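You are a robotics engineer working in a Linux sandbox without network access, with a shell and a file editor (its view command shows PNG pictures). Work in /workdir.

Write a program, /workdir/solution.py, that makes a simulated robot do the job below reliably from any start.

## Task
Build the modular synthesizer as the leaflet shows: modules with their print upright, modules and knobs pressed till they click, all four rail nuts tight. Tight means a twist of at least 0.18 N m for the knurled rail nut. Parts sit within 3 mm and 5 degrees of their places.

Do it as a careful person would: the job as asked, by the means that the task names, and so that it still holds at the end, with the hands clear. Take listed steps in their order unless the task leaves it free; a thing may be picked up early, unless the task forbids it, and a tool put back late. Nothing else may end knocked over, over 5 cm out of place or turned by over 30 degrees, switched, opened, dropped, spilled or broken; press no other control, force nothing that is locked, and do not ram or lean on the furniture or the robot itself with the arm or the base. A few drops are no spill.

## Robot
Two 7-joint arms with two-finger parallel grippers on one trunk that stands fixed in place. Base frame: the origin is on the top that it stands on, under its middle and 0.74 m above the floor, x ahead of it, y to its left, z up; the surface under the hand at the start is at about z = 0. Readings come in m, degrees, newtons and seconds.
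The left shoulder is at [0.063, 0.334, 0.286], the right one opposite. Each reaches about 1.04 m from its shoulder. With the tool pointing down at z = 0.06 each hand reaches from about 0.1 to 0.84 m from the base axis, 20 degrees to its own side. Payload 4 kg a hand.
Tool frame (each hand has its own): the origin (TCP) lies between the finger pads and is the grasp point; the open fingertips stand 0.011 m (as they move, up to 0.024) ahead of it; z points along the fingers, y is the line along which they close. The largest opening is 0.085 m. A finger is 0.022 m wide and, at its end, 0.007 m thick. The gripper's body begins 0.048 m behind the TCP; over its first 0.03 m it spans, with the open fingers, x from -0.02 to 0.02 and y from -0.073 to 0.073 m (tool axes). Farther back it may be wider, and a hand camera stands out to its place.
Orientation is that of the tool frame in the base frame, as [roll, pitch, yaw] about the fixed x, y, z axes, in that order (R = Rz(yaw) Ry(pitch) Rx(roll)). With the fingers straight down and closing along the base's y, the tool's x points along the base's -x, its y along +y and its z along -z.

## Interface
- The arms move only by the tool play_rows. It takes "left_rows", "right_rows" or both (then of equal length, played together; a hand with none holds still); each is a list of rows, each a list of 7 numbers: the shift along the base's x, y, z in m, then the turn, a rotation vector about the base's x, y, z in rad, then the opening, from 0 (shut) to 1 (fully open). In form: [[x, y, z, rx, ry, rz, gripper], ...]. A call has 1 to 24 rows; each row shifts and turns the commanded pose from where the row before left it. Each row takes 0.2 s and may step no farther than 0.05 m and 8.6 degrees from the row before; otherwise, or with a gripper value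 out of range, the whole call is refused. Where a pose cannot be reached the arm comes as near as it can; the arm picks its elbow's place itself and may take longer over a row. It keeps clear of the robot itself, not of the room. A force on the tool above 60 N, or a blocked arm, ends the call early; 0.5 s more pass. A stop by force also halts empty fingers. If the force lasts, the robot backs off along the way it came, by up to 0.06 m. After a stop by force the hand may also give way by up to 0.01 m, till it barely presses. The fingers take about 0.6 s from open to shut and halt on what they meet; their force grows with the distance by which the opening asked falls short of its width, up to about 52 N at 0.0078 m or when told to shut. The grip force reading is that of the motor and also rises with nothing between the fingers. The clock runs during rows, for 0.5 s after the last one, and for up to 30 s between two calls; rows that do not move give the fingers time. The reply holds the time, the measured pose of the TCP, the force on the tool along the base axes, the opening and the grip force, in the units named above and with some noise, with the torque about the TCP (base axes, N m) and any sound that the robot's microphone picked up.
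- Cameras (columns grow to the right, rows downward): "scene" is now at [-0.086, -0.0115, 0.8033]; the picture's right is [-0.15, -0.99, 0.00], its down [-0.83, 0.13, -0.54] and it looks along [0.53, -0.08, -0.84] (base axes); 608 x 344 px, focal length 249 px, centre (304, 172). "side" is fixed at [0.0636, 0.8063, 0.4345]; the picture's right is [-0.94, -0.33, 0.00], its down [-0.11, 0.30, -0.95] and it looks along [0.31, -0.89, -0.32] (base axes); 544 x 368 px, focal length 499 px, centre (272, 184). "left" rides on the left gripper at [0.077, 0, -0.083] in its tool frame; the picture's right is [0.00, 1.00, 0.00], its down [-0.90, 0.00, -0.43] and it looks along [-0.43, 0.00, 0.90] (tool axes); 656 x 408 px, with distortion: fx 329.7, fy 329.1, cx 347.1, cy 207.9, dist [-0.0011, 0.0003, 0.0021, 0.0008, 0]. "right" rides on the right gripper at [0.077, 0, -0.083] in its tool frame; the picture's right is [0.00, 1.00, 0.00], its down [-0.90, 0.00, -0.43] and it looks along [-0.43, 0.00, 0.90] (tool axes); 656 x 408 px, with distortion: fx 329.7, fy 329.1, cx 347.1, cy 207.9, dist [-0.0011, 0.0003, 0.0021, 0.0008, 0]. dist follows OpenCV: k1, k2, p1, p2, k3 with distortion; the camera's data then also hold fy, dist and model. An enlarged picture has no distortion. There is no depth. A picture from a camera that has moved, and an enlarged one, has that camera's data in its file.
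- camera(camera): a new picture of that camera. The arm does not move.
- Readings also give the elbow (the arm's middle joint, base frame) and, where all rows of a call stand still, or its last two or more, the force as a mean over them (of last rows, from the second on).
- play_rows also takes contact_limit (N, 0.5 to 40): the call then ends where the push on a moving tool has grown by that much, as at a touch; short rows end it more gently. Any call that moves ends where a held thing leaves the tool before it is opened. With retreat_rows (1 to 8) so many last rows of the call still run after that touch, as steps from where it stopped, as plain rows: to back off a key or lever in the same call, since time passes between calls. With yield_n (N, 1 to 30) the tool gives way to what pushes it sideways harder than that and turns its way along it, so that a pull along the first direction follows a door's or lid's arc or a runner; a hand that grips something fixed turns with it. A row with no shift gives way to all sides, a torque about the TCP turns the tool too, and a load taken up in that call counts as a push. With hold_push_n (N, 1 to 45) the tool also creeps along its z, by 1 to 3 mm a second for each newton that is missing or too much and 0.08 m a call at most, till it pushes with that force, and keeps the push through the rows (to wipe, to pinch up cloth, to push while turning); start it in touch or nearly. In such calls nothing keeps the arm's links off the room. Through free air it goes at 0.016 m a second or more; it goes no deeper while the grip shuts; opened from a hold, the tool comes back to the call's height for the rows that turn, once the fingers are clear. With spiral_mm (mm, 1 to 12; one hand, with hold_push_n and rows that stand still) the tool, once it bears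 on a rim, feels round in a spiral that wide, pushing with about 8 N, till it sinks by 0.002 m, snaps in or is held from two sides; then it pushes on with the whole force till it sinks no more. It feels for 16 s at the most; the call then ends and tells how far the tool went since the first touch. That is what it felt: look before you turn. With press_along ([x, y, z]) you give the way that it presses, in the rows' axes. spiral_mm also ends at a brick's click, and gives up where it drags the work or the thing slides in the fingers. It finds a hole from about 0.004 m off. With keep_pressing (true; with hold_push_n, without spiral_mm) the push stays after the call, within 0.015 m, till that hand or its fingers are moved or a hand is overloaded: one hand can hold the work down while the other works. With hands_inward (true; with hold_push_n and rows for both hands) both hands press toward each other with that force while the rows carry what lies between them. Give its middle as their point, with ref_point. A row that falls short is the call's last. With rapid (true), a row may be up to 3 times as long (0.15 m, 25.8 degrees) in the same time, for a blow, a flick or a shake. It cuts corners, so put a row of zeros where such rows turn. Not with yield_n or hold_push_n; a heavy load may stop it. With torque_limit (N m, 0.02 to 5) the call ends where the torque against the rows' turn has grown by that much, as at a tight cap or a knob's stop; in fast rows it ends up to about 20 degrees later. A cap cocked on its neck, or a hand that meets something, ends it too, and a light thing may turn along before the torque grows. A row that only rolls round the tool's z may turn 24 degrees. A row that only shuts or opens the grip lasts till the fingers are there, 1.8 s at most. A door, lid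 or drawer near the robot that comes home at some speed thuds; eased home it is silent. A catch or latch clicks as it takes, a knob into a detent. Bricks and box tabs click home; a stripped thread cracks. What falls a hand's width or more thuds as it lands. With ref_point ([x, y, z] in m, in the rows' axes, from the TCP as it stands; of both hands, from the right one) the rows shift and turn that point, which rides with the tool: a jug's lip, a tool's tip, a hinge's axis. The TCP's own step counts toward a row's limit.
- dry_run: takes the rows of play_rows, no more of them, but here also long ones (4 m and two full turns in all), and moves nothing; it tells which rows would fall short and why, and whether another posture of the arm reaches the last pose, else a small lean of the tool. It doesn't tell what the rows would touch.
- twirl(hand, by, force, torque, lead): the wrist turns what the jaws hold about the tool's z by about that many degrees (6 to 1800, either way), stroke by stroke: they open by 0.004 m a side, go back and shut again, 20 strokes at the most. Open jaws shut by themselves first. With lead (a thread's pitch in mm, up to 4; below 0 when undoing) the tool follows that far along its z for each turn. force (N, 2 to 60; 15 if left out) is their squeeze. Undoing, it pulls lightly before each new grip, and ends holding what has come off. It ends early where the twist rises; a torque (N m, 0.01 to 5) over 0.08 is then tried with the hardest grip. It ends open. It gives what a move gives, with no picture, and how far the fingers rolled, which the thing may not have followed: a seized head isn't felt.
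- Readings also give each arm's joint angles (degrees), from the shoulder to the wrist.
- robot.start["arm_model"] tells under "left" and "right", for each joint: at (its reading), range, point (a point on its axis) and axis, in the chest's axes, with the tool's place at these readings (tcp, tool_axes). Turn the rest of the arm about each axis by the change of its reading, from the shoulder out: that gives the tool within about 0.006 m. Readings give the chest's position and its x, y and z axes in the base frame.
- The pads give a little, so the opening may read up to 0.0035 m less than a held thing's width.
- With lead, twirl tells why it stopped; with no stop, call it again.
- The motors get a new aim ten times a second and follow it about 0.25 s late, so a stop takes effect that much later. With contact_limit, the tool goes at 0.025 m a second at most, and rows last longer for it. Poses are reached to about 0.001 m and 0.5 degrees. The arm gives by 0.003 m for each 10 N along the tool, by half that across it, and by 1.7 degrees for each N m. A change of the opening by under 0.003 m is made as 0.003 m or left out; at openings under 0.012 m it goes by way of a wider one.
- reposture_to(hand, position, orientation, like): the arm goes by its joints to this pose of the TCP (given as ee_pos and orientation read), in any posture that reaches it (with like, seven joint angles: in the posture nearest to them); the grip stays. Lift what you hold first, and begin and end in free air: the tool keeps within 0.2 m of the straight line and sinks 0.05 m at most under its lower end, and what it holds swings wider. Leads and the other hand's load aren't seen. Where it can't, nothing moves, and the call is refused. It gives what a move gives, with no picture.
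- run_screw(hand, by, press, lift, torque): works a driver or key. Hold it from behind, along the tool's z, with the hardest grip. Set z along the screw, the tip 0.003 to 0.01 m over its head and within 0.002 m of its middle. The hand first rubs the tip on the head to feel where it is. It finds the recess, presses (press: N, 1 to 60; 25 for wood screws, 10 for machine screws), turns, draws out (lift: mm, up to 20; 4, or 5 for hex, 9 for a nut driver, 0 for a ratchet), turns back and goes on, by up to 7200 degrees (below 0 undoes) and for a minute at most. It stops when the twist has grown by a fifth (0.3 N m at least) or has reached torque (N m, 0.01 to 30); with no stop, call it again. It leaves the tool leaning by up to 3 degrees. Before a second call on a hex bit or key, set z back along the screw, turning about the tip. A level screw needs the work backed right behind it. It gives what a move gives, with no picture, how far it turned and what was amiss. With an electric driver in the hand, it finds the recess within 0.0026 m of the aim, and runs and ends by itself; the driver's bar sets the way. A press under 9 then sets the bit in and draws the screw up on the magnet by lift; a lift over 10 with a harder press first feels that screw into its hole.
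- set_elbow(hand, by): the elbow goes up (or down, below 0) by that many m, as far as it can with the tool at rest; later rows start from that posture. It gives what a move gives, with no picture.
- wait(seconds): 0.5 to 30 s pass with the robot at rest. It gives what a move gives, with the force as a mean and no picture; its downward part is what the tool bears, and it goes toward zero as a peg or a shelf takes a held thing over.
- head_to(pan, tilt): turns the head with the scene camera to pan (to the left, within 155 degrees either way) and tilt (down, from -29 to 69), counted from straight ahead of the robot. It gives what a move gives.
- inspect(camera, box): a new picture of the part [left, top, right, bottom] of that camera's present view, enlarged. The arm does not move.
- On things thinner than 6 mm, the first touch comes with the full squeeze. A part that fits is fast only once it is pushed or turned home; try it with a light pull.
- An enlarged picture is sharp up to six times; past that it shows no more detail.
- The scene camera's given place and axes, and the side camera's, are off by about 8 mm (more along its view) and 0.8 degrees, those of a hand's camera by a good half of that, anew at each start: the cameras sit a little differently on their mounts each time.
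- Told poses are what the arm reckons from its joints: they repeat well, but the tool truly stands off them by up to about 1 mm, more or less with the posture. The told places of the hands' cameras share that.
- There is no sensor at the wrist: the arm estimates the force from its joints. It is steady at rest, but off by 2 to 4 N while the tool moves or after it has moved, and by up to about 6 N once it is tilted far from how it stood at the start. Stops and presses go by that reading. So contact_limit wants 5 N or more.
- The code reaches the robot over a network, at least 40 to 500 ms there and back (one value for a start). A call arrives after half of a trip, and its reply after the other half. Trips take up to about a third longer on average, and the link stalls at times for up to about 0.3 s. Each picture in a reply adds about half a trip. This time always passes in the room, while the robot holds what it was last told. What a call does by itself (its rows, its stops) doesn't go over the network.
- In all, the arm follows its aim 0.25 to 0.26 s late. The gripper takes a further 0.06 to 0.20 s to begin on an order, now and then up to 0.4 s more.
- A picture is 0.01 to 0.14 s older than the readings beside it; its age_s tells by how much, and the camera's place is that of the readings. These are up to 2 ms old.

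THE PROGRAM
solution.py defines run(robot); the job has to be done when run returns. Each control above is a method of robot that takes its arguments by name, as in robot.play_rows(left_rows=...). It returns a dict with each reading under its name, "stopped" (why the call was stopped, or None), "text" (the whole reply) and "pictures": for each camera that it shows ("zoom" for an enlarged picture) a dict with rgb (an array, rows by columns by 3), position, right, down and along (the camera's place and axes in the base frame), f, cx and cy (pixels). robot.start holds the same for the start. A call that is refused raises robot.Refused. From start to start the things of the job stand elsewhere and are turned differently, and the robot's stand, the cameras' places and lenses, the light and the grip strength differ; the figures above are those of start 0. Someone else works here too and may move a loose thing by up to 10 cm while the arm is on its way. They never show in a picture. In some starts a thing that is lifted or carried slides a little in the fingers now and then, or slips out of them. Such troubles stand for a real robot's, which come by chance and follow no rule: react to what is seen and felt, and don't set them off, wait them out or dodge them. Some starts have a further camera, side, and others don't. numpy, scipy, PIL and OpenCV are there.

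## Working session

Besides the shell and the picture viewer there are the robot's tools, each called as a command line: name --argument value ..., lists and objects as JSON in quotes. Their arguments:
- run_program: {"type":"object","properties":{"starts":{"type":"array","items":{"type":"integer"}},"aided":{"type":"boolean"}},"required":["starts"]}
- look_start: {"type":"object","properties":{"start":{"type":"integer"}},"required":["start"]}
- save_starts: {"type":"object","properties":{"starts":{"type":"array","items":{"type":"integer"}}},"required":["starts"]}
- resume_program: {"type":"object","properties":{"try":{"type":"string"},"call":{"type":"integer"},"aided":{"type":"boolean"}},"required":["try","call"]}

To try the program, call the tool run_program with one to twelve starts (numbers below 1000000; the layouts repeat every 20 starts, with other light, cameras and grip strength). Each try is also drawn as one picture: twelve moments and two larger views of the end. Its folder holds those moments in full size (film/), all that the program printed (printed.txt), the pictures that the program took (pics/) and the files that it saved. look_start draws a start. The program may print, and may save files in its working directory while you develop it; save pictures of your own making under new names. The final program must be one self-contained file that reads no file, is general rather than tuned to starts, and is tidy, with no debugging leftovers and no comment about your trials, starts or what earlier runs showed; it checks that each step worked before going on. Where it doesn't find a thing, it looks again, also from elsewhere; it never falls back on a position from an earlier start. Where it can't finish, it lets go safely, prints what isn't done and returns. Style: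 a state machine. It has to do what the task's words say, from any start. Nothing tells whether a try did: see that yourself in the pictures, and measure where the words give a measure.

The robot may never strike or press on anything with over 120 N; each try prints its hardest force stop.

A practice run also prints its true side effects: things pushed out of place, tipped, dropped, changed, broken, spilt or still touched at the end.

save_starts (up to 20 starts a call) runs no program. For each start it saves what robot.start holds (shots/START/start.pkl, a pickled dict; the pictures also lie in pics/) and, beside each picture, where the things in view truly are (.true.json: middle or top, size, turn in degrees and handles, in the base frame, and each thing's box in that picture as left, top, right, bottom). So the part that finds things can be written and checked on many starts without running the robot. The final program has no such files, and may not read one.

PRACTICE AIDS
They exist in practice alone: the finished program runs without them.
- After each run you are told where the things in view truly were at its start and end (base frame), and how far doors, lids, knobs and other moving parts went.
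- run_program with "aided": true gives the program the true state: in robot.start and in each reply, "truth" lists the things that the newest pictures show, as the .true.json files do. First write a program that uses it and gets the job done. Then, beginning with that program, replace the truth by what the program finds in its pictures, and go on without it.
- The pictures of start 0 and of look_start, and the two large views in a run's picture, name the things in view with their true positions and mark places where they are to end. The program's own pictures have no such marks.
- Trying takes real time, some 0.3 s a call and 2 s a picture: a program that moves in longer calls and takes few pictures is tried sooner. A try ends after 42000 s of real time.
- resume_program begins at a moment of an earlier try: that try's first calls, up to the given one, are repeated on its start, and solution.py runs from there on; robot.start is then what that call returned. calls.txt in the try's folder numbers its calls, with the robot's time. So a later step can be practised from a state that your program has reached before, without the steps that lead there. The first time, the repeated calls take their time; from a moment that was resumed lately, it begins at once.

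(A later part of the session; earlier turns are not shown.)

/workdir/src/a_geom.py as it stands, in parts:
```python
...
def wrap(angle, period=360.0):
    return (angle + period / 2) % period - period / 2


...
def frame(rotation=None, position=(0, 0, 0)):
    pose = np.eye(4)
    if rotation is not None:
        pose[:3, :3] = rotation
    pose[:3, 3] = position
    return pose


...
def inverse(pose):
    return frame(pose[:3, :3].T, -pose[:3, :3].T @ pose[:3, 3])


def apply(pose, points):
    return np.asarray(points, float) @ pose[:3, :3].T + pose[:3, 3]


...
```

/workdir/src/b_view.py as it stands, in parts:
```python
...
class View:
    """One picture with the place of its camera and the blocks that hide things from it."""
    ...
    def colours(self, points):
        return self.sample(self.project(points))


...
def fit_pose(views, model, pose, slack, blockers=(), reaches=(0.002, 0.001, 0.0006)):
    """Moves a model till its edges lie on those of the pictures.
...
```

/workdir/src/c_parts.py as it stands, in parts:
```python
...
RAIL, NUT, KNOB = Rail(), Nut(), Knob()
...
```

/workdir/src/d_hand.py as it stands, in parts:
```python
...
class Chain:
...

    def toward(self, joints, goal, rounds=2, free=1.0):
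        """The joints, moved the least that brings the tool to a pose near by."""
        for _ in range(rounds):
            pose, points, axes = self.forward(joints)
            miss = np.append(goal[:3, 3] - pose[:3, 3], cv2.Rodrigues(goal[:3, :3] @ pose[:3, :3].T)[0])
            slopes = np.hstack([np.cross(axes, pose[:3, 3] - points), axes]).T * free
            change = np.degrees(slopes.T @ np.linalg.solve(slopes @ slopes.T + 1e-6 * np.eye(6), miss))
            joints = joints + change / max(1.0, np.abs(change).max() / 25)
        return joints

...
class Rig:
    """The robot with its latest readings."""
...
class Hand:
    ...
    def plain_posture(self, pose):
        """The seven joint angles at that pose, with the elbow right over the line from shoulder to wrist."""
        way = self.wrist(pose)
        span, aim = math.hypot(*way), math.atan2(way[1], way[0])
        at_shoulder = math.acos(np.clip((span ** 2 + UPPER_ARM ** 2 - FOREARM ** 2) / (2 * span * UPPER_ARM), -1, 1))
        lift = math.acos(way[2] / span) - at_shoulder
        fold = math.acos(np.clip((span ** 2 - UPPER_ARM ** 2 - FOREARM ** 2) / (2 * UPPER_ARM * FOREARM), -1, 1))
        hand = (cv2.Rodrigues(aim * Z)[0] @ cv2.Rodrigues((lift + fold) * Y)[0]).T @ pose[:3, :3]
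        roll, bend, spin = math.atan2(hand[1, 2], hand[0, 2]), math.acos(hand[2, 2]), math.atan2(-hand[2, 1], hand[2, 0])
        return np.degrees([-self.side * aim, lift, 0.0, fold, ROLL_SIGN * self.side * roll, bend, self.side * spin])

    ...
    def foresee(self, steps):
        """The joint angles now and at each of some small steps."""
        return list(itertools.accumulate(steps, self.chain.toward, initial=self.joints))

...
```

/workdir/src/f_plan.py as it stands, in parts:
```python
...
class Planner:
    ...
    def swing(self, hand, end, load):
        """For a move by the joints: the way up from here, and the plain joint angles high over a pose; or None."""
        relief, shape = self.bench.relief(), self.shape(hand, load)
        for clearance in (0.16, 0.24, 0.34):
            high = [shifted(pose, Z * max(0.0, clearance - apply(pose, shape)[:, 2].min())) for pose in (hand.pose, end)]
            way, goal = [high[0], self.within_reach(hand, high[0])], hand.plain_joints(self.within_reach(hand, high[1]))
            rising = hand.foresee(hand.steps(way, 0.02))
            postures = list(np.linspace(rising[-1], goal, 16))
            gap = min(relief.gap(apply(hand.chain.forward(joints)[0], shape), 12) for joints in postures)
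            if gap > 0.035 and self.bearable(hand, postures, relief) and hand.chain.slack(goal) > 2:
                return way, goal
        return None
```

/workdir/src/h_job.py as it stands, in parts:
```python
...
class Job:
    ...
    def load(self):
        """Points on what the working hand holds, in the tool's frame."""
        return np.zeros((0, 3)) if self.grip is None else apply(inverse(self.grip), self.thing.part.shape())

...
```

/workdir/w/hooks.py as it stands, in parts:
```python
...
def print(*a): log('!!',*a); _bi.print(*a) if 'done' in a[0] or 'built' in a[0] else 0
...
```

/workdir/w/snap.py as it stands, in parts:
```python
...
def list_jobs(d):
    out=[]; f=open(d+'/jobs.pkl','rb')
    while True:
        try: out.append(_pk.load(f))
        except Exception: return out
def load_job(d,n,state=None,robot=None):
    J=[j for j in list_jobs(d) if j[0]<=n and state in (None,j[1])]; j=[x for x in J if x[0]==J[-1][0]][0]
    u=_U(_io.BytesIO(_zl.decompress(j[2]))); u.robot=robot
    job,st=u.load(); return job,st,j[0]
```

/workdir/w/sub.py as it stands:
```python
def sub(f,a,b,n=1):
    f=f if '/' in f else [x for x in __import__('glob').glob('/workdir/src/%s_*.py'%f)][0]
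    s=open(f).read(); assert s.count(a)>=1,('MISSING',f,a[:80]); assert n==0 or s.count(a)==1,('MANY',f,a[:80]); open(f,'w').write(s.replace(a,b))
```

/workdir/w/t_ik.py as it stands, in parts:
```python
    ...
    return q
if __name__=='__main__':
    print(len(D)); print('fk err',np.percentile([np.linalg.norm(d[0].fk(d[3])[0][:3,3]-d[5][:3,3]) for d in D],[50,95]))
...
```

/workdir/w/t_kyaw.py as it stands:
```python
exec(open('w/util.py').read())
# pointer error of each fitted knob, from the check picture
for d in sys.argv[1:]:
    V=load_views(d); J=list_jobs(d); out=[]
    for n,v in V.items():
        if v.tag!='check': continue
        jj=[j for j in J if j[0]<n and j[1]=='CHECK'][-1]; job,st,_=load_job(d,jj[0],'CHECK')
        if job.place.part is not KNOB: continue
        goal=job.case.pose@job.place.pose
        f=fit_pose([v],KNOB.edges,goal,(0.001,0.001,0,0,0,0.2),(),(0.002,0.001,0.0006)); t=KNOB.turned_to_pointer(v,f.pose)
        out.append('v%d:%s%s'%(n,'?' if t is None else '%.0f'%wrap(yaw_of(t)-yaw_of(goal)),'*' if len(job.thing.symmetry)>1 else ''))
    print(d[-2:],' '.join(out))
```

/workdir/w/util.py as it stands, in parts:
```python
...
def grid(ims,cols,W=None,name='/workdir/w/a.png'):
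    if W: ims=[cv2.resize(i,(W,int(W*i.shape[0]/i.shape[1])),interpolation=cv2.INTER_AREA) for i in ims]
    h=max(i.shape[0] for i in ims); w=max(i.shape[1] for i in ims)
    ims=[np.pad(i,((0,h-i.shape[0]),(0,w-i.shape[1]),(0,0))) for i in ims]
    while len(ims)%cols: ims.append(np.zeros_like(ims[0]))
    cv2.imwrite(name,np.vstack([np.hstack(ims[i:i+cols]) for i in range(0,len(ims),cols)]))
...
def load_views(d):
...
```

```bash
cd /workdir/w && cat > e.py <<'E'
exec(open('sub.py').read())
sub('d','ROLL_SIGN * ','')
sub('d','''    def toward(self, joints, goal, rounds=2, free=1.0):''','''    def toward(self, joints, goal):''')
sub('d','''        for _ in range(rounds):''','''        for _ in range(2):''')
sub('d','''axes]).T * free''','''axes]).T''')
sub('f','hand.plain_joints(','hand.plain_posture(')
E
python e.py && cd .. && cat > w/t_ik2.py <<'E'
exec(open('w/util.py').read())
import time
class R:
    start=pickle.load(open('shots/3/start.pkl','rb'))
rig=Rig(R)
for s in (0,3):
    m,data=pickle.load(open('runs/018_start%d/ik.pkl'%s,'rb'))
    for c,a,b,r in data:
        if c!='play_rows' or isinstance(r,str) or r['stopped']: continue
        h=rig.left if 'left_rows' in a else rig.right; rig.readings=b; P=[h.pose]
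        for row in np.array(a[h.name+'_rows']):
            for k in range(2): P.append(frame(cv2.Rodrigues(row[3:6]/2)[0]@P[-1][:3,:3],P[-1][:3,3]+row[:3]/2))
        Q=h.foresee(P[1:]); e=np.abs(Q[-1]-r[h.name+'_joint angles']).max()
        if e>3: print(h.name,len(P)//2,np.int32(Q[0]),np.int32(Q[-1]),np.int32(r[h.name+'_joint angles']),'slack',round(min(map(h.chain.slack,Q))), 'minj2',round(min(abs(q[1]) for q in Q)))
E
python w/t_ik2.py
```

```text
left 24 [ -60    3    7  129    0   47 -146] [-46  25 -29 102  14  56 -68] [-49  26 -34 102  17  56 -71] slack 15 minj2 3
right 8 [ 45  19   0  99   0  61 -71] [11 18 -1 98  0 62  0] [  1  19 -15  98   5  62  -5] slack 45 minj2 19
right 11 [-52   5 -16 115   1  60 103] [-35  -6 -50 130  -5  53  -8] [-62 -13 -67 130 -15  55   7] slack 14 minj2 0
right 8 [ 29   9   2 115   0  54 -58] [ 11  -7  18 127   2  59  21] [ 22  -8  28 127   4  59  18] slack 18 minj2 0
right 5 [ 22  -8  28 127   4  59  18] [ 20 -12  46 125   9  63  60] [ 37 -18  56 126  17  65  49] slack 17 minj2 8
right 8 [-14  20 -12  98   4  61  67] [15 19 -8 98  2 62 -2] [18 19 -3 98  1 63  0] slack 46 minj2 19
right 8 [18 19 -3 98  1 63  0] [ 47  17   0  97   0  64 -70] [ 65  18  23  98  -7  64 -62] slack 46 minj2 18
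left 8 [  26    1  -30  114    0   65 -145] [  13    7  -22  108    3   65 -129] [  20    6  -14  108    1   64 -127] slack 25 minj2 1
right 7 [  8   2 -17 128   1  49 -23] [ 27   4 -29 117   2  58 -88] [ 40   3 -15 118   1  58 -88] slack 17 minj2 2
right 23 [  47    2   -4  118    0   59 -137] [-19 -11  13 132   3  59  64] [-91 -15 -41 130 -11  60  89] slack 13 minj2 1
right 8 [-91 -15 -41 130 -11  60  89] [-70  27 -50  96  23  66  47] [-67  26 -45  96  20  65  49] slack 14 minj2 2
right 8 [ 11  15 -44 104  12  65 -52] [-13   0 -50 120   0  59  17] [-16   1 -53 120   1  59  16] slack 25 minj2 1
right 8 [-16   1 -53 120   1  59  16] [-17 -12 -28 133  -7  58  95] [  2 -11 -13 133  -3  57  88] slack 12 minj2 1
right 8 [-27 -12 -31 127  -7  63 162] [ -7  24 -39  97  16  63 109] [ -6  23 -35  98  14  62 111] slack 12 minj2 2
```

```bash
cd /workdir; python w/t_kyaw.py runs/017_start{40,41,42,44,45,46,49,50,51}; cat > w/t_kh.py <<'E'
exec(open('w/util.py').read())
# knob in-hand pictures: rectified cap
import pickle
out=[]
for s in (40,41,42,44,45,46,49,50,51):
    d='runs/017_start%d'%s; V=load_views(d); J=list_jobs(d)
    for k,j in enumerate(J):
        if j[1]!='SEAT': continue
        job,st,_=load_job(d,j[0],'SEAT')
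        if job.thing.part is not KNOB: continue
        v=[v for n,v in V.items() if n<=j[0] and v.tag=='sight_load'][-1]
        hv=[v for n,v in V.items() if n<=j[0] and v.tag=='approach'][-1]
        ck=[v for n,v in V.items() if n>j[0] and v.tag=='check'][0]
        out.append(dict(s=s,v=v,pose=v.tool@inverse(job.grip),hv=hv,hpose=job.thing.pose,ck=ck,goal=job.goal,sym=len(job.thing.symmetry),grip=job.grip))
for o in out:
    for k in('v','hv','ck'): o[k]={**o[k].__dict__,'blockers':[]}; o[k]['rgb']=np.uint8(o[k]['rgb']*255+.5)
pickle.dump(out,open('w/knobs.pkl','wb')); print(len(out))
E
python w/t_kh.py; cat > w/t_kh2.py <<'E'
exec(open('w/util.py').read())
def mkv(d):
    v=View.__new__(View); v.__dict__.update(d); v.rgb=v.rgb.astype(np.float32)/255; return v
K=pickle.load(open('w/knobs.pkl','rb'))
for o in K:
    for k in('v','hv','ck'): o[k]=mkv(o[k])
def cap(v,pose,r=.011,n=110,gain=True):
    xs,ys=np.meshgrid(np.linspace(-r,r,n),np.linspace(r,-r,n)); im=v.colours(apply(pose,np.stack([xs,ys,0*xs+.017],-1)))
    if gain:
        m=np.median(im[np.hypot(xs,ys)<.005],axis=0); im=np.clip((im-m)*5+.5,0,1)
    return np.uint8(im[:,:,::-1]*255).copy()
if __name__=='__main__' and len(sys.argv)>1:
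    ims=[]
    for i,o in enumerate(K):
        a=cap(o['v'],o['pose']); cv2.putText(a,'%d:%d'%(i,o['s']),(2,12),0,.45,(0,255,0)); ims.append(a)
    grid(ims,12)
E
python w/t_kh2.py 1
```

```text
40 v546:0 v578:1 v613:-1 v669:-16 v702:? v738:2 v798:1 v855:-0
41 v743:-18 v775:25 v817:-1 v848:? v915:-0 v950:0 v1014:-1 v1097:-1
42 v583:-15 v618:-1 v653:1 v711:1 v762:0 v819:2 v880:-0 v941:-1
44 v624:0 v662:-0 v703:-0 v741:-0 v782:1 v844:-1 v907:1 v969:0
45 v581:1 v643:3 v704:-0 v766:1 v806:1 v895:1 v987:-1 v1130:-2
46 v574:-34 v605:-1 v643:0 v739:-0 v772:-22 v809:-1 v868:-1 v964:24
49 v690:? v725:? v761:? v821:? v913:1 v971:-1 v1093:? v1163:1
50 v660:-1 v698:-1 v739:0 v775:-0 v830:-0 v863:-0 v929:-0
51 v625:? v681:? v742:? v778:? v807:? v873:? v938:? v1028:?
75
```

View /workdir/w/a.png

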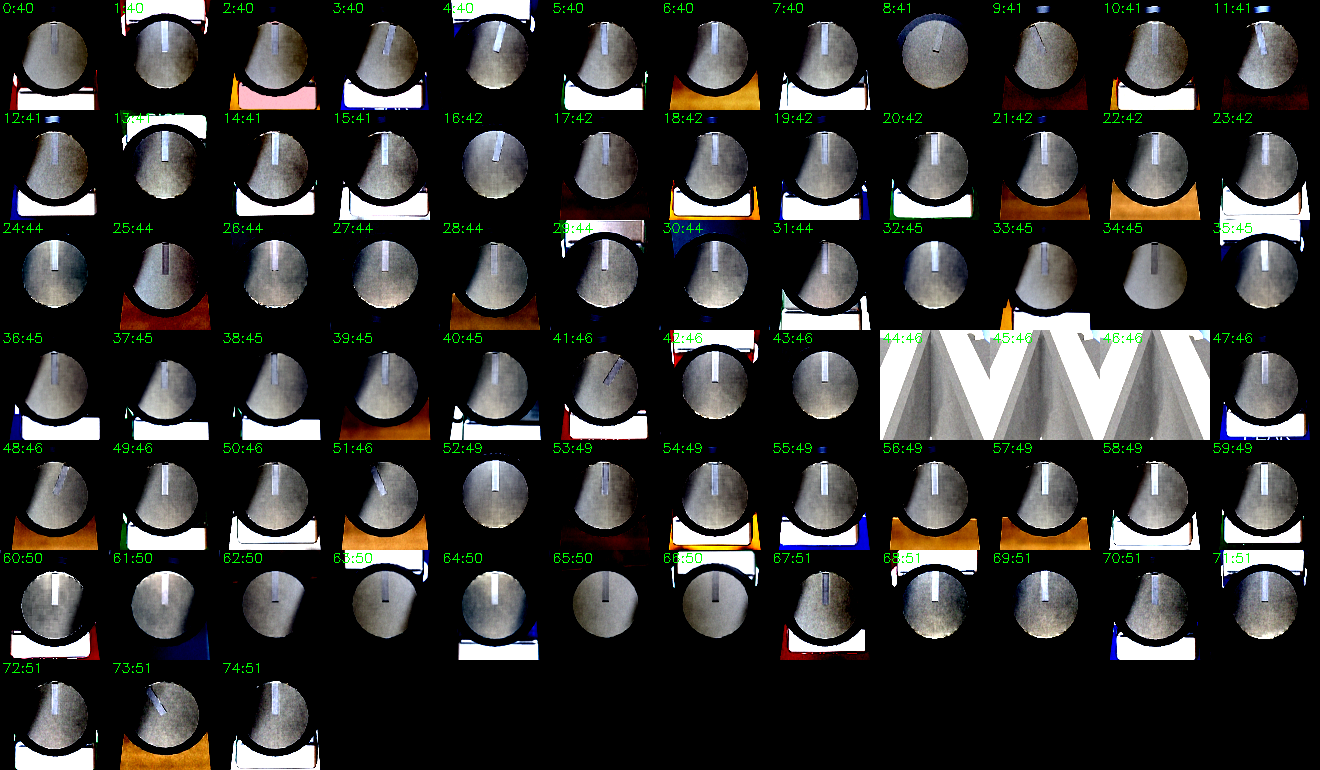

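```bash
cd /workdir; cat > w/t_kh3.py <<'E'
exec(open('w/t_kh2.py').read().split("if __name__")[0])
def pointer(view,pose,w=(-1,0,1),lum=0):
    angles=np.radians(np.arange(0,360,2)); ring=np.stack([-np.sin(angles),np.cos(angles),0*angles],1); side=np.cross(ring,Z)
    rad=np.linspace(0.0022,0.0060,16)[:,None,None]
    def band(offs): return np.log(np.mean([view.colours(apply(pose,rad*ring+o*side+.017*Z)) for o in offs],axis=0)+.02)
    mid=band((-.0003,-.0001,.0001,.0003)); l=band((.001,.0012,.0014)); r=band((-.001,-.0012,-.0014))
    def f(x): return x
    dl,dr=(mid-l),(mid-r)
    chroma=np.minimum((dl@w).mean(0),(dr@w).mean(0))
    a,b=dl[...,2].mean(0),dr[...,2].mean(0)
    bright=np.minimum(a,b)
    prof=chroma+lum*np.maximum(bright,0)
    prof=ndimage.gaussian_filter1d(prof,1.5,mode='wrap')
    best=int(np.argmax(prof)); rest=np.roll(prof,-best)[15:-15]
    near=np.arange(-8,9); wt=np.maximum(prof[(best+near)%180]-prof[best]/3,0)
    return wrap(2*(best+near@wt/wt.sum())),prof[best],max(rest.max(),1e-4)
for o in K:
    o['cpose']=fit_pose([o['ck']],KNOB.edges,o['goal'],(0.001,0.001,0,0,0,0.2),(),(0.002,0.001,0.0006)).pose
for i,o in enumerate(K):
    print(i,o['s'],' | '.join('%4.0f %.3f %4.1f'%(a,p,min(p/r,99)) for v,q in ((o['hv'],o['hpose']),(o['v'],o['pose']),(o['ck'],o['cpose'])) for lum in (0,.5) for a,p,r in [pointer(v,q,lum=lum)]))
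E
python w/t_kh3.py
```

```text
0 40    1 0.104 35.5 |    1 0.189 29.1 |    3 0.017 13.2 |    3 0.019 13.0 | -160 0.003  1.6 |    0 0.006  1.7
1 40    1 0.062 66.7 |    1 0.114 99.0 |    1 0.035 51.1 |    1 0.076 13.5 |   24 0.002  1.7 |    3 0.003  2.3
2 40   -0 0.096 99.0 |   -0 0.178 99.0 |    1 0.028 63.4 |    1 0.047 99.0 |   -0 0.013 13.7 |   -0 0.037 31.6
3 40   -1 0.105 90.4 |   -1 0.197 99.0 |  -15 0.039 20.0 |  -15 0.064 33.0 |  -16 0.038 20.8 |  -16 0.075 41.7
4 40   -0 0.111 99.0 |   -1 0.205 99.0 |  -14 0.057 99.0 |  -14 0.121 31.6 | -123 0.001  1.0 | -123 0.001  1.0
5 40    2 0.090 99.0 |    2 0.164 99.0 |    2 0.057 20.7 |    2 0.095 34.3 |    1 0.045 41.8 |    2 0.090 54.9
6 40    0 0.032 56.2 |    0 0.056 83.7 |    0 0.062 15.3 |    0 0.114 28.0 |    1 0.028 15.0 |    1 0.063 22.6
7 40   -0 0.059 99.0 |   -0 0.113 66.6 |    1 0.061 43.2 |    1 0.121 85.8 |   -0 0.049 24.7 |   -0 0.097 42.7
8 41   -2 0.029 18.1 |   -2 0.066 41.0 |  -12 0.006  9.2 |  -13 0.015 20.8 |  -18 0.008  3.3 |  -18 0.028  8.9
9 41    1 0.120 99.0 |    1 0.221 99.0 |   27 0.017 77.0 |   28 0.027 67.6 |   26 0.029 21.1 |   26 0.058 17.6
10 41   88 0.001  1.0 |   -0 0.021 12.6 |    1 0.023  8.7 |    1 0.040 11.3 |    0 0.035  7.5 |    0 0.073 13.1
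11 41   35 0.003  1.6 |   35 0.003  1.6 |   14 0.052 20.5 |   14 0.089 34.9 | -113 0.003  1.1 | -112 0.003  1.3
12 41   -0 0.059 19.7 |   -0 0.115 22.2 |    1 0.028 56.2 |    1 0.051 99.0 |   -1 0.035  8.9 |   -1 0.075 12.8
13 41   -0 0.041 33.4 |   -0 0.082 59.5 |   -0 0.059 20.7 |   -0 0.121 20.8 |   -0 0.047 15.5 |   -0 0.095 31.2
14 41   17 0.004  1.4 |   18 0.005  1.5 |   -1 0.056 62.7 |   -1 0.117 73.4 |   -1 0.037 13.4 |   -1 0.075 27.1
15 41    1 0.010  4.0 |    1 0.025 10.0 |    0 0.063 32.5 |    0 0.118 60.7 |   -1 0.033 11.8 |   -0 0.069 16.6
16 42   -0 0.089 85.9 |   -0 0.189 80.7 |  -11 0.044 54.4 |  -10 0.076 43.7 |  -15 0.048 44.4 |  -15 0.089 77.4
17 42   -1 0.099 75.2 |   -1 0.179 74.4 |   -2 0.047 30.8 |   -2 0.078 30.9 |   -1 0.039 27.9 |   -1 0.072 51.3
18 42   -0 0.119 99.0 |   -0 0.227 99.0 |   -0 0.065 31.3 |   -0 0.120 57.3 |    1 0.044 46.5 |    1 0.082 35.0
19 42    0 0.047 54.6 |    0 0.079 36.9 |    1 0.060 29.3 |    0 0.105 51.2 |    1 0.049 22.9 |    1 0.091 31.9
20 42    1 0.100 99.0 |    2 0.171 96.6 |    1 0.060 19.7 |    0 0.119 39.2 |    1 0.058 48.8 |    1 0.108 90.0
21 42    1 0.089 99.0 |    1 0.160 99.0 |    2 0.053 16.6 |    2 0.111 35.2 |    2 0.063 71.2 |    2 0.119 75.8
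22 42   -1 0.120 99.0 |   -1 0.218 99.0 |   -1 0.067 17.1 |   -1 0.131 33.3 |    0 0.055 99.0 |    0 0.103 53.8
23 42   -0 0.129 84.1 |   -0 0.243 99.0 |   -1 0.064 25.7 |   -2 0.135 54.5 |   -1 0.062 99.0 |   -1 0.116 99.0
24 44   -1 0.105 99.0 |   -0 0.216 99.0 |    1 0.072 80.3 |    1 0.137 15.5 |    0 0.100 82.0 |    0 0.152 72.0
25 44   -1 0.101 99.0 |   -1 0.206 99.0 |  117 0.004  1.7 |   26 0.011  1.7 |    0 0.048 19.7 |    0 0.085 18.7
26 44   -0 0.108 99.0 |   -0 0.223 99.0 |    1 0.060 26.8 |    1 0.123 30.0 |    0 0.103 94.5 |    0 0.175 99.0
27 44   -0 0.106 36.7 |   -0 0.183 29.0 |   -0 0.057 15.9 |   -0 0.135 37.3 |   -0 0.107 55.2 |   -0 0.186 41.9
28 44    1 0.110 91.9 |    1 0.237 99.0 |    2 0.041 27.2 |    2 0.081 52.8 |    1 0.098 61.1 |    1 0.170 78.5
29 44   -0 0.104 18.4 |   -0 0.191 19.8 |   -1 0.097 23.7 |   -1 0.205 28.6 |   -1 0.095 26.7 |   -1 0.165 29.7
30 44   -0 0.060 99.0 |   -0 0.101 99.0 |    1 0.100 35.2 |    0 0.193 28.5 |    0 0.107 45.9 |    0 0.182 41.0
31 44    1 0.101 37.7 |    1 0.179 54.0 |   -1 0.066 12.8 |   -1 0.106 20.6 |    1 0.093 64.2 |    0 0.161 51.4
32 45    1 0.094 99.0 |    1 0.200 92.4 |    1 0.072 99.0 |    1 0.137 41.1 |    1 0.075 51.2 |    1 0.118 62.7
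33 45    2 0.103 44.4 |    2 0.188 53.5 |    3 0.028 20.5 |    3 0.033 24.4 |    3 0.045 42.6 |    3 0.082 77.6
34 45   -1 0.116 99.0 |   -1 0.202 99.0 |   31 0.002  1.6 |   30 0.008  5.1 |   -0 0.037 60.4 |   -0 0.067 77.7
35 45    1 0.106 99.0 |    1 0.184 99.0 |    1 0.060 99.0 |    1 0.142 99.0 |    1 0.068 99.0 |    1 0.126 99.0
36 45    1 0.106 55.7 |    1 0.188 43.6 |    2 0.038 17.5 |    2 0.050 22.9 |    1 0.048 58.9 |    1 0.088 94.4
37 45    0 0.092 73.0 |    0 0.203 99.0 |    1 0.032 18.1 |    0 0.056 19.5 |    1 0.057 68.5 |    1 0.105 67.2
38 45    0 0.083 99.0 |    0 0.147 99.0 |    2 0.045 29.5 |    1 0.072 46.8 |    1 0.057 68.3 |    1 0.105 67.6
39 45    0 0.096 52.5 |    0 0.162 50.0 |   -0 0.045 35.9 |   -0 0.083 66.6 |   -1 0.058 82.2 |   -1 0.108 99.0
40 45   -1 0.121 80.2 |   -1 0.217 60.2 |   -1 0.045 11.4 |   -2 0.082 20.9 |   -1 0.064 99.0 |   -1 0.118 84.8
41 46   -1 0.094 99.0 |   -1 0.172 99.0 |  -34 0.043 39.1 |  -35 0.055 27.0 |  -33 0.046 21.3 |  -34 0.090 41.6
42 46    0 0.082 99.0 |   -0 0.149 38.5 |   -1 0.046 77.5 |   -0 0.128 99.0 |   -1 0.063 47.9 |   -1 0.120 51.3
43 46    0 0.077 84.9 |    0 0.150 99.0 |    0 0.051 99.0 |    0 0.127 99.0 |    0 0.064 48.0 |    0 0.124 67.3
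44 46   -1 0.082 63.1 |   -1 0.165 48.1 |  -10 0.031  2.9 |  -10 0.031  2.9 |    0 0.049 40.2 |    0 0.096 60.0
45 46   -1 0.082 63.1 |   -1 0.165 48.1 |   96 0.020  1.1 |   96 0.020  1.1 |    0 0.049 40.4 |    0 0.096 59.9
46 46   -1 0.082 63.1 |   -1 0.165 48.1 | -160 0.021  1.5 |   70 0.021  1.0 |    0 0.049 40.8 |    0 0.096 59.8
47 46   -1 0.059 46.3 |   -1 0.101 65.2 |    1 0.041 21.6 |    1 0.101 53.1 |    0 0.049 40.4 |    0 0.096 59.8
48 46   -0 0.087 99.0 |   -1 0.157 99.0 |  -22 0.041  8.3 |  -22 0.051 10.0 |  -22 0.082 99.0 |  -22 0.154 99.0
49 46   -1 0.112 99.0 |   -0 0.205 99.0 |   -0 0.049 18.0 |   -0 0.123 45.4 |   -1 0.049 19.5 |   -1 0.097 30.7
50 46   -1 0.106 99.0 |   -1 0.194 99.0 |   -1 0.056 11.8 |   -2 0.121 25.6 |   -1 0.057 44.7 |   -1 0.109 65.0
51 46    0 0.084 99.0 |    0 0.168 99.0 |   25 0.049 10.0 |   25 0.068 13.9 |   24 0.058 38.2 |   24 0.111 73.7
52 49   -1 0.088 99.0 |   -1 0.161 53.7 |   -2 0.039 99.0 |   -2 0.097 99.0 |   74 0.002  1.6 |   75 0.002  1.7
53 49   -1 0.072 91.1 |   -1 0.129 47.6 |   -1 0.036 28.1 |   -1 0.041 31.6 |  -32 0.002  1.0 |  -32 0.002  1.2
54 49    0 0.073 99.0 |    0 0.139 99.0 |    1 0.052 55.6 |    1 0.094 99.0 |  -33 0.004  2.0 |  -33 0.004  2.0
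55 49    1 0.093 99.0 |    1 0.197 99.0 |    2 0.051 41.4 |    2 0.121 97.7 |   57 0.001  1.0 |   57 0.001  1.0
56 49    1 0.104 99.0 |    1 0.224 76.8 |    1 0.044 18.4 |    1 0.109 46.1 |    1 0.019 20.0 |    1 0.052 36.5
57 49   21 0.002  1.1 |   21 0.002  1.1 |   -0 0.058 17.0 |   -1 0.133 38.9 |   -0 0.032 40.9 |   -0 0.073 57.3
58 49    0 0.078 92.4 |    0 0.155 59.2 |    0 0.055 15.7 |    0 0.153 43.3 |   36 0.002  1.3 |   35 0.002  1.3
59 49    1 0.097 57.1 |    1 0.192 38.6 |    2 0.053 18.5 |    2 0.137 47.5 | -150 0.002  1.5 |    1 0.003  1.2
60 50   -1 0.114 88.0 |   -1 0.212 72.5 |   -0 0.086 45.8 |   -0 0.188 99.0 |   -1 0.062 24.5 |   -1 0.116 45.7
61 50   -0 0.092 63.3 |   -0 0.170 48.1 |   -1 0.077 48.6 |   -0 0.162 58.6 |   -1 0.062 43.8 |   -1 0.114 45.3
62 50    0 0.100 99.0 |    0 0.206 99.0 |   -1 0.036 10.3 |   -1 0.055  8.8 |    0 0.060 22.9 |    0 0.110 27.5
63 50    1 0.106 92.3 |    1 0.194 60.3 |   -2 0.012  5.0 |   -2 0.012  3.6 |   -0 0.039 24.7 |   -0 0.072 37.3
64 50   -0 0.096 31.9 |   -0 0.192 64.0 |    0 0.095 60.2 |    1 0.186 99.0 |   -0 0.051 32.9 |   -0 0.095 32.8
65 50   -0 0.121 99.0 |   -0 0.232 92.7 |   -3 0.002  3.5 |   -3 0.002  2.1 |   -1 0.039 84.7 |   -1 0.071 76.8
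66 50    1 0.094 60.4 |    1 0.171 99.0 |  nan -0.000 -0.2 |  -49 0.001  1.0 |    0 0.034 26.1 |    0 0.061 47.7
67 51   -1 0.095 71.8 |   -1 0.193 99.0 |   -1 0.036 25.4 |   -1 0.036 25.5 |  151 0.001  1.4 | -131 0.002  1.1
68 51   -0 0.060 61.5 |   -0 0.120 51.9 |   -1 0.056 99.0 |   -0 0.120 99.0 | -169 0.001  1.1 |  -38 0.002  1.5
69 51    1 0.087 41.8 |    1 0.187 49.5 |    1 0.050 17.1 |    1 0.125 38.0 |  149 0.001  1.1 |  149 0.003  1.6
70 51    0 0.098 81.8 |    1 0.191 99.0 |    0 0.053 41.6 |   -0 0.099 77.5 |   49 0.001  1.2 |   49 0.002  1.7
71 51   -0 0.086 30.4 |   -0 0.169 30.2 |    0 0.046 99.0 |    0 0.108 99.0 | -143 0.001  1.7 | -143 0.001  1.1
72 51   -1 0.097 88.3 |   -0 0.207 99.0 |    0 0.055  9.6 |   -0 0.114 19.6 |   -0 0.005  3.9 |   -1 0.007  3.9
73 51    0 0.089 34.2 |    0 0.175 44.4 |   34 0.057  7.7 |   34 0.080  8.9 |  102 0.002  1.1 |  -71 0.002  1.1
74 51   -0 0.084 49.3 |   -0 0.167 50.5 |   -1 0.060 18.9 |   -1 0.113 35.8 |  146 0.001  1.0 |   28 0.002  1.4/workdir/w/t_kh3.py:16: RuntimeWarning: invalid value encountered in scalar divide
  return wrap(2*(best+near@wt/wt.sum())),prof[best],max(rest.max(),1e-4)
```

```bash
cd /workdir; python - <<'E'
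import re,glob,collections,numpy as np
S=collections.defaultdict(list)
for d in sorted(glob.glob('runs/017_*')):
    part=None; st=None
    for l in open(d+'/log.txt'):
        m=re.match(r'([A-Z]+) \[',l)
        if m:
            st=m.group(1)
            if st=='FIND': part=l.split('] ')[1].split(' [')[0].split()[-1]
        if 'in_hand' in l: S[part,st].append((float(l.split('share')[1].split()[0]),d[-2:],l.split()[1]))
for k,v in S.items(): v.sort(); print(k,len(v),v[:7],np.percentile([x[0] for x in v],[10,50]))
E
awk '/CHECK \[64[0-9]/{f=1} f' runs/017_start46/log.txt | grep -v take_in | head -64 | cut -c1-190
```

```text
('module', 'ALIGN') 46 [(0.36, '42', 'v110'), (0.41, '42', 'v144'), (0.43, '42', 'v180'), (0.45, '46', 'v221'), (0.45, '50', 'v316'), (0.54, '41', 'v231'), (0.54, '46', 'v113')] [0.495 0.84 ]
('rail', 'ALIGN') 20 [(0.7, '41', 'v395'), (0.81, '40', 'v282'), (0.85, '40', 'v318'), (0.87, '41', 'v476'), (0.9, '46', 'v294'), (0.9, '51', 'v344'), (0.93, '42', 'v279')] [0.846 0.935]
('nut', 'ALIGN') 36 [(0.95, '50', 'v454'), (0.98, '40', 'v396'), (0.98, '40', 'v443'), (0.98, '41', 'v612'), (0.98, '44', 'v414'), (0.98, '44', 'v505'), (0.98, '46', 'v429')] [0.98 1.  ]
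('knob', 'ALIGN') 75 [(0.16, '46', 'v694'), (0.19, '46', 'v666'), (0.22, '46', 'v681'), (0.68, '41', 'v729'), (0.68, '45', 'v692'), (0.72, '44', 'v650'), (0.74, '44', 'v770')] [0.74 0.84]
('knob', 'STAGE') 93 [(0.13, '46', 'v705'), (0.13, '46', 'v708'), (0.55, '51', 'v897'), (0.57, '44', 'v584'), (0.58, '51', 'v834'), (0.59, '46', 'v834'), (0.62, '41', 'v1065')] [0.634 0.87 ]
('rail', 'STAGE') 11 [(0.84, '42', 'v314'), (0.86, '41', 'v433'), (0.87, '41', 'v425'), (0.87, '44', 'v358'), (0.88, '41', 'v431'), (0.88, '42', 'v317'), (0.91, '41', 'v429')] [0.86 0.88]
('nut', 'STAGE') 17 [(0.79, '42', 'v453'), (0.86, '51', 'v540'), (0.88, '49', 'v562'), (0.88, '51', 'v535'), (0.9, '45', 'v407'), (0.91, '42', 'v449'), (0.91, '49', 'v533')] [0.872 0.95 ]
('module', 'STAGE') 6 [(0.67, '50', 'v154'), (0.73, '50', 'v292'), (0.75, '50', 'v157'), (0.76, '44', 'v152'), (0.78, '44', 'v155'), (0.79, '50', 'v295')] [0.7   0.755]
CHECK [640 t1661 real 4530] 
    refine case v642 [349.5 -249.4 11.6] yaw -90.12 tilt 0.27 moved [-0.4 -0.0 0.0] yaw 0.00 share 0.92 doubt 0.09 
    shows_fitted v643 upper knob of the wobbler module True [0.1 0.3 0.0][-0.  0.  0.] share 0.89 
CHOOSE [643 t1662 real 4534] r elbow 0.68 j[  8  19 -14 117   6  43 153]
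FIND [643 t1662 real 4534] knob [375.2 -678.7 16.5]
   [647 t1676.6] r set_e0 {} p[396.2 -678.5 142.1] o[-180.0, -0.3, -180.0] F[1.7, 0.1, -0.7] w0.0264  [array([ -43,   33,    3,   93,   -2,   54, -131], dtype=int32)]
    measure v[650] knob [377.8 -677.6 11.0] yaw 0.00 tilt 0.00 share 0.89 
PLAN [650 t1678 real 4557] 
    grasp right cost 2.3 direct True lean 0 yaw 59 
APPROACH [650 t1678 real 4557] 
    refine v654 moved [0.0 0.6 0.0] yaw -0.00 share 0.91 
GRASP [654 t1686 real 4567] 
   [660 t1695.8] r play_8 {'contact_limit': 10} p[377.8 -677.2 41.9] o[-179.8, 0.1, -121.0] F[0.4, -1.3, -0.3] w0.0281  
ALIGN [662 t1699 real 4583] 
   [665 t1705.2] r set_e0 {} p[385.2 -252.3 121.9] o[-180.0, 0.2, 0.1] F[1.1, -0.4, -0.7] w0.0173  [array([-10,  23, -30, 121,  18,  39, -32], dtype=int32)]
    in_hand v666 [0.9 0.6 3.5][  0.   -31.22  -0.  ] share 0.19 
    refine case v667 [349.1 -249.4 11.3] yaw -90.16 tilt 0.26 moved [-0.4 0.0 -0.3] yaw -0.03 share 0.94 doubt 0.12 
SEAT [667 t1705 real 4600] upper knob of the filter module offsets [-0.4 -0.3 0.1]
   [670 t1711.4] r play_7 {'contact_limit': 6} p[385.4 -252.4 92.3] o[-179.9, 0.7, -0.4] F[1.9, 0.0, 0.9] w0.0173 stopped in row 6 (right hand): TOUCH 
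   [671 t1713.0] r play_5 {'hold_push_n': 7} p[385.6 -252.4 92.1] o[180.0, 0.7, -0.4] F[0.7, -0.7, 7.5] w0.0173  
PRESS [671 t1713 real 4616] offsets [-0.3 -0.4 2.3]
   [672 t1714.6] r play_5 {'hold_push_n': 15} p[385.6 -252.3 91.9] o[180.0, 0.6, -0.4] F[-0.6, -1.2, 13.5] w0.0173  
   [673 t1716.2] r play_5 {'hold_push_n': 25} p[385.6 -252.2 91.8] o[179.8, 0.4, -0.4] F[-3.1, -2.4, 26.2] w0.0173  
   [674 t1717.8] r play_5 {'hold_push_n': 35} p[385.6 -252.2 91.8] o[179.8, 0.4, -0.4] F[-4.8, -2.9, 34.0] w0.0173  
   [675 t1719.4] r play_5 {'hold_push_n': 45} p[385.6 -252.1 91.8] o[179.7, 0.3, -0.4] F[-6.9, -3.6, 44.3] w0.0173  
   [676 t1721.0] r play_5 {'hold_push_n': 45} p[385.6 -252.1 91.8] o[179.7, 0.3, -0.4] F[-6.9, -3.5, 44.4] w0.0173  
!! press: the knob did not click
RECOVER [676 t1721 real 4650] 
ALIGN [677 t1723 real 4655] 
   [678 t1724.1] r set_e0 {} p[386.0 -251.7 114.7] o[179.8, 0.5, -0.4] F[2.3, -0.5, -0.7] w0.0173  [array([  0,  22, -16, 122,  10,  37, -24], dtype=int32)]
    in_hand v681 [1.1 0.0 2.4][ -0.   -34.58  -0.  ] share 0.22 
    refine case v682 [349.2 -249.4 11.1] yaw -90.18 tilt 0.26 moved [0.1 0.0 -0.2] yaw -0.02 share 0.92 doubt 0.12 
SEAT [682 t1726 real 4665] upper knob of the filter module offsets [-0.5 -0.3 0.1]
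   [684 t1730.7] r play_7 {'contact_limit': 6} p[385.5 -252.5 92.2] o[-180.0, 0.5, 0.0] F[1.4, -0.2, 1.7] w0.0173 stopped in row 7 (right hand): TOUCH 
   [685 t1732.2] r play_5 {'hold_push_n': 7} p[385.6 -252.5 92.1] o[-180.0, 0.4, 0.0] F[0.5, -0.4, 6.3] w0.0173  
PRESS [685 t1732 real 4679] offsets [-0.2 -0.5 2.5]
   [686 t1733.8] r play_5 {'hold_push_n': 15} p[385.6 -252.5 91.9] o[-180.0, 0.4, 0.0] F[-1.3, -0.9, 14.0] w0.0173  
   [687 t1735.4] r play_5 {'hold_push_n': 25} p[385.6 -252.5 91.8] o[-180.0, 0.3, 0.0] F[-3.6, -1.5, 24.0] w0.0173  
   [688 t1737.0] r play_5 {'hold_push_n': 35} p[385.6 -252.4 91.8] o[179.9, 0.3, 0.0] F[-5.9, -2.1, 34.0] w0.0173  
   [689 t1738.6] r play_5 {'hold_push_n': 45} p[385.6 -252.4 91.7] o[179.9, 0.2, 0.0] F[-8.0, -2.8, 44.0] w0.0173  
   [690 t1740.2] r play_5 {'hold_push_n': 45} p[385.6 -252.4 91.7] o[179.9, 0.2, 0.0] F[-8.1, -2.8, 44.5] w0.0173  
!! press: the knob did not click
RECOVER [690 t1740 real 4711] 
ALIGN [691 t1742 real 4716] 
    in_hand v694 [6.7 0.4 0.9][ 0.  -4.8 -0. ] share 0.16 
    refine case v695 [349.2 -249.5 11.4] yaw -90.14 tilt 0.23 moved [-0.0 -0.1 0.3] yaw 0.04 share 0.93 doubt 0.12 
SEAT [695 t1744 real 4724] upper knob of the filter module offsets [0.2 -0.1 -0.7]
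   [697 t1748.6] r play_7 {'contact_limit': 6} p[385.9 -253.0 92.3] o[-179.8, 0.3, -0.3] F[1.9, -1.2, 1.8] w0.0168 stopped in row 7 (right hand): TOUCH 
   [698 t1750.2] r play_5 {'hold_push_n': 7} p[386.0 -253.0 92.2] o[-179.8, 0.2, -0.3] F[0.9, -1.5, 6.3] w0.0173  
PRESS [698 t1750 real 4740] offsets [0.3 -0.7 2.3]
   [699 t1751.8] r play_5 {'hold_push_n': 15} p[386.0 -253.0 92.1] o[-179.8, 0.2, -0.3] F[-0.8, -1.9, 14.0] w0.0173  
   [700 t1753.4] r play_5 {'hold_push_n': 25} p[386.0 -252.8 91.9] o[-179.8, 0.1, -0.3] F[-2.9, -2.5, 24.0] w0.0173  
   [701 t1755.0] r play_5 {'hold_push_n': 35} p[386.0 -252.7 91.9] o[-179.8, 0.1, -0.3] F[-5.2, -3.0, 34.1] w0.0173  
   [702 t1756.6] r play_5 {'hold_push_n': 45} p[386.0 -252.7 91.8] o[-179.8, 0.0, -0.3] F[-7.3, -3.7, 44.0] w0.0173  
   [703 t1758.2] r play_5 {'hold_push_n': 45} p[386.0 -252.7 91.8] o[-179.8, 0.0, -0.3] F[-7.2, -3.7, 44.0] w0.0173  
!! press: the knob did not click
RECOVER [703 t1758 real 4775] 
STAGE [704 t1760 real 4780] 
    in_hand v705 [3.2 1.1 1.0][  0.   -21.58  -0.  ] share 0.13 
    in_hand v708 [0.5 -0.2 1.2][ -0.   -20.65  -0.  ] share 0.13 
   [709 t1767.4] r play_9 {'contact_limit': 11} p[480.5 -249.9 40.9] o[-179.8, 0.3, -0.2] F[2.9, -0.2, 1.0] w0.0168  
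FIND [711 t1770 real 4798] knob [480.2 -249.8 18.6]
    measure v[716] knob [480.5 -249.9 11.0] yaw -0.00 tilt 0.00 share 0.88 
PLAN [716 t1774 real 4806] 
```

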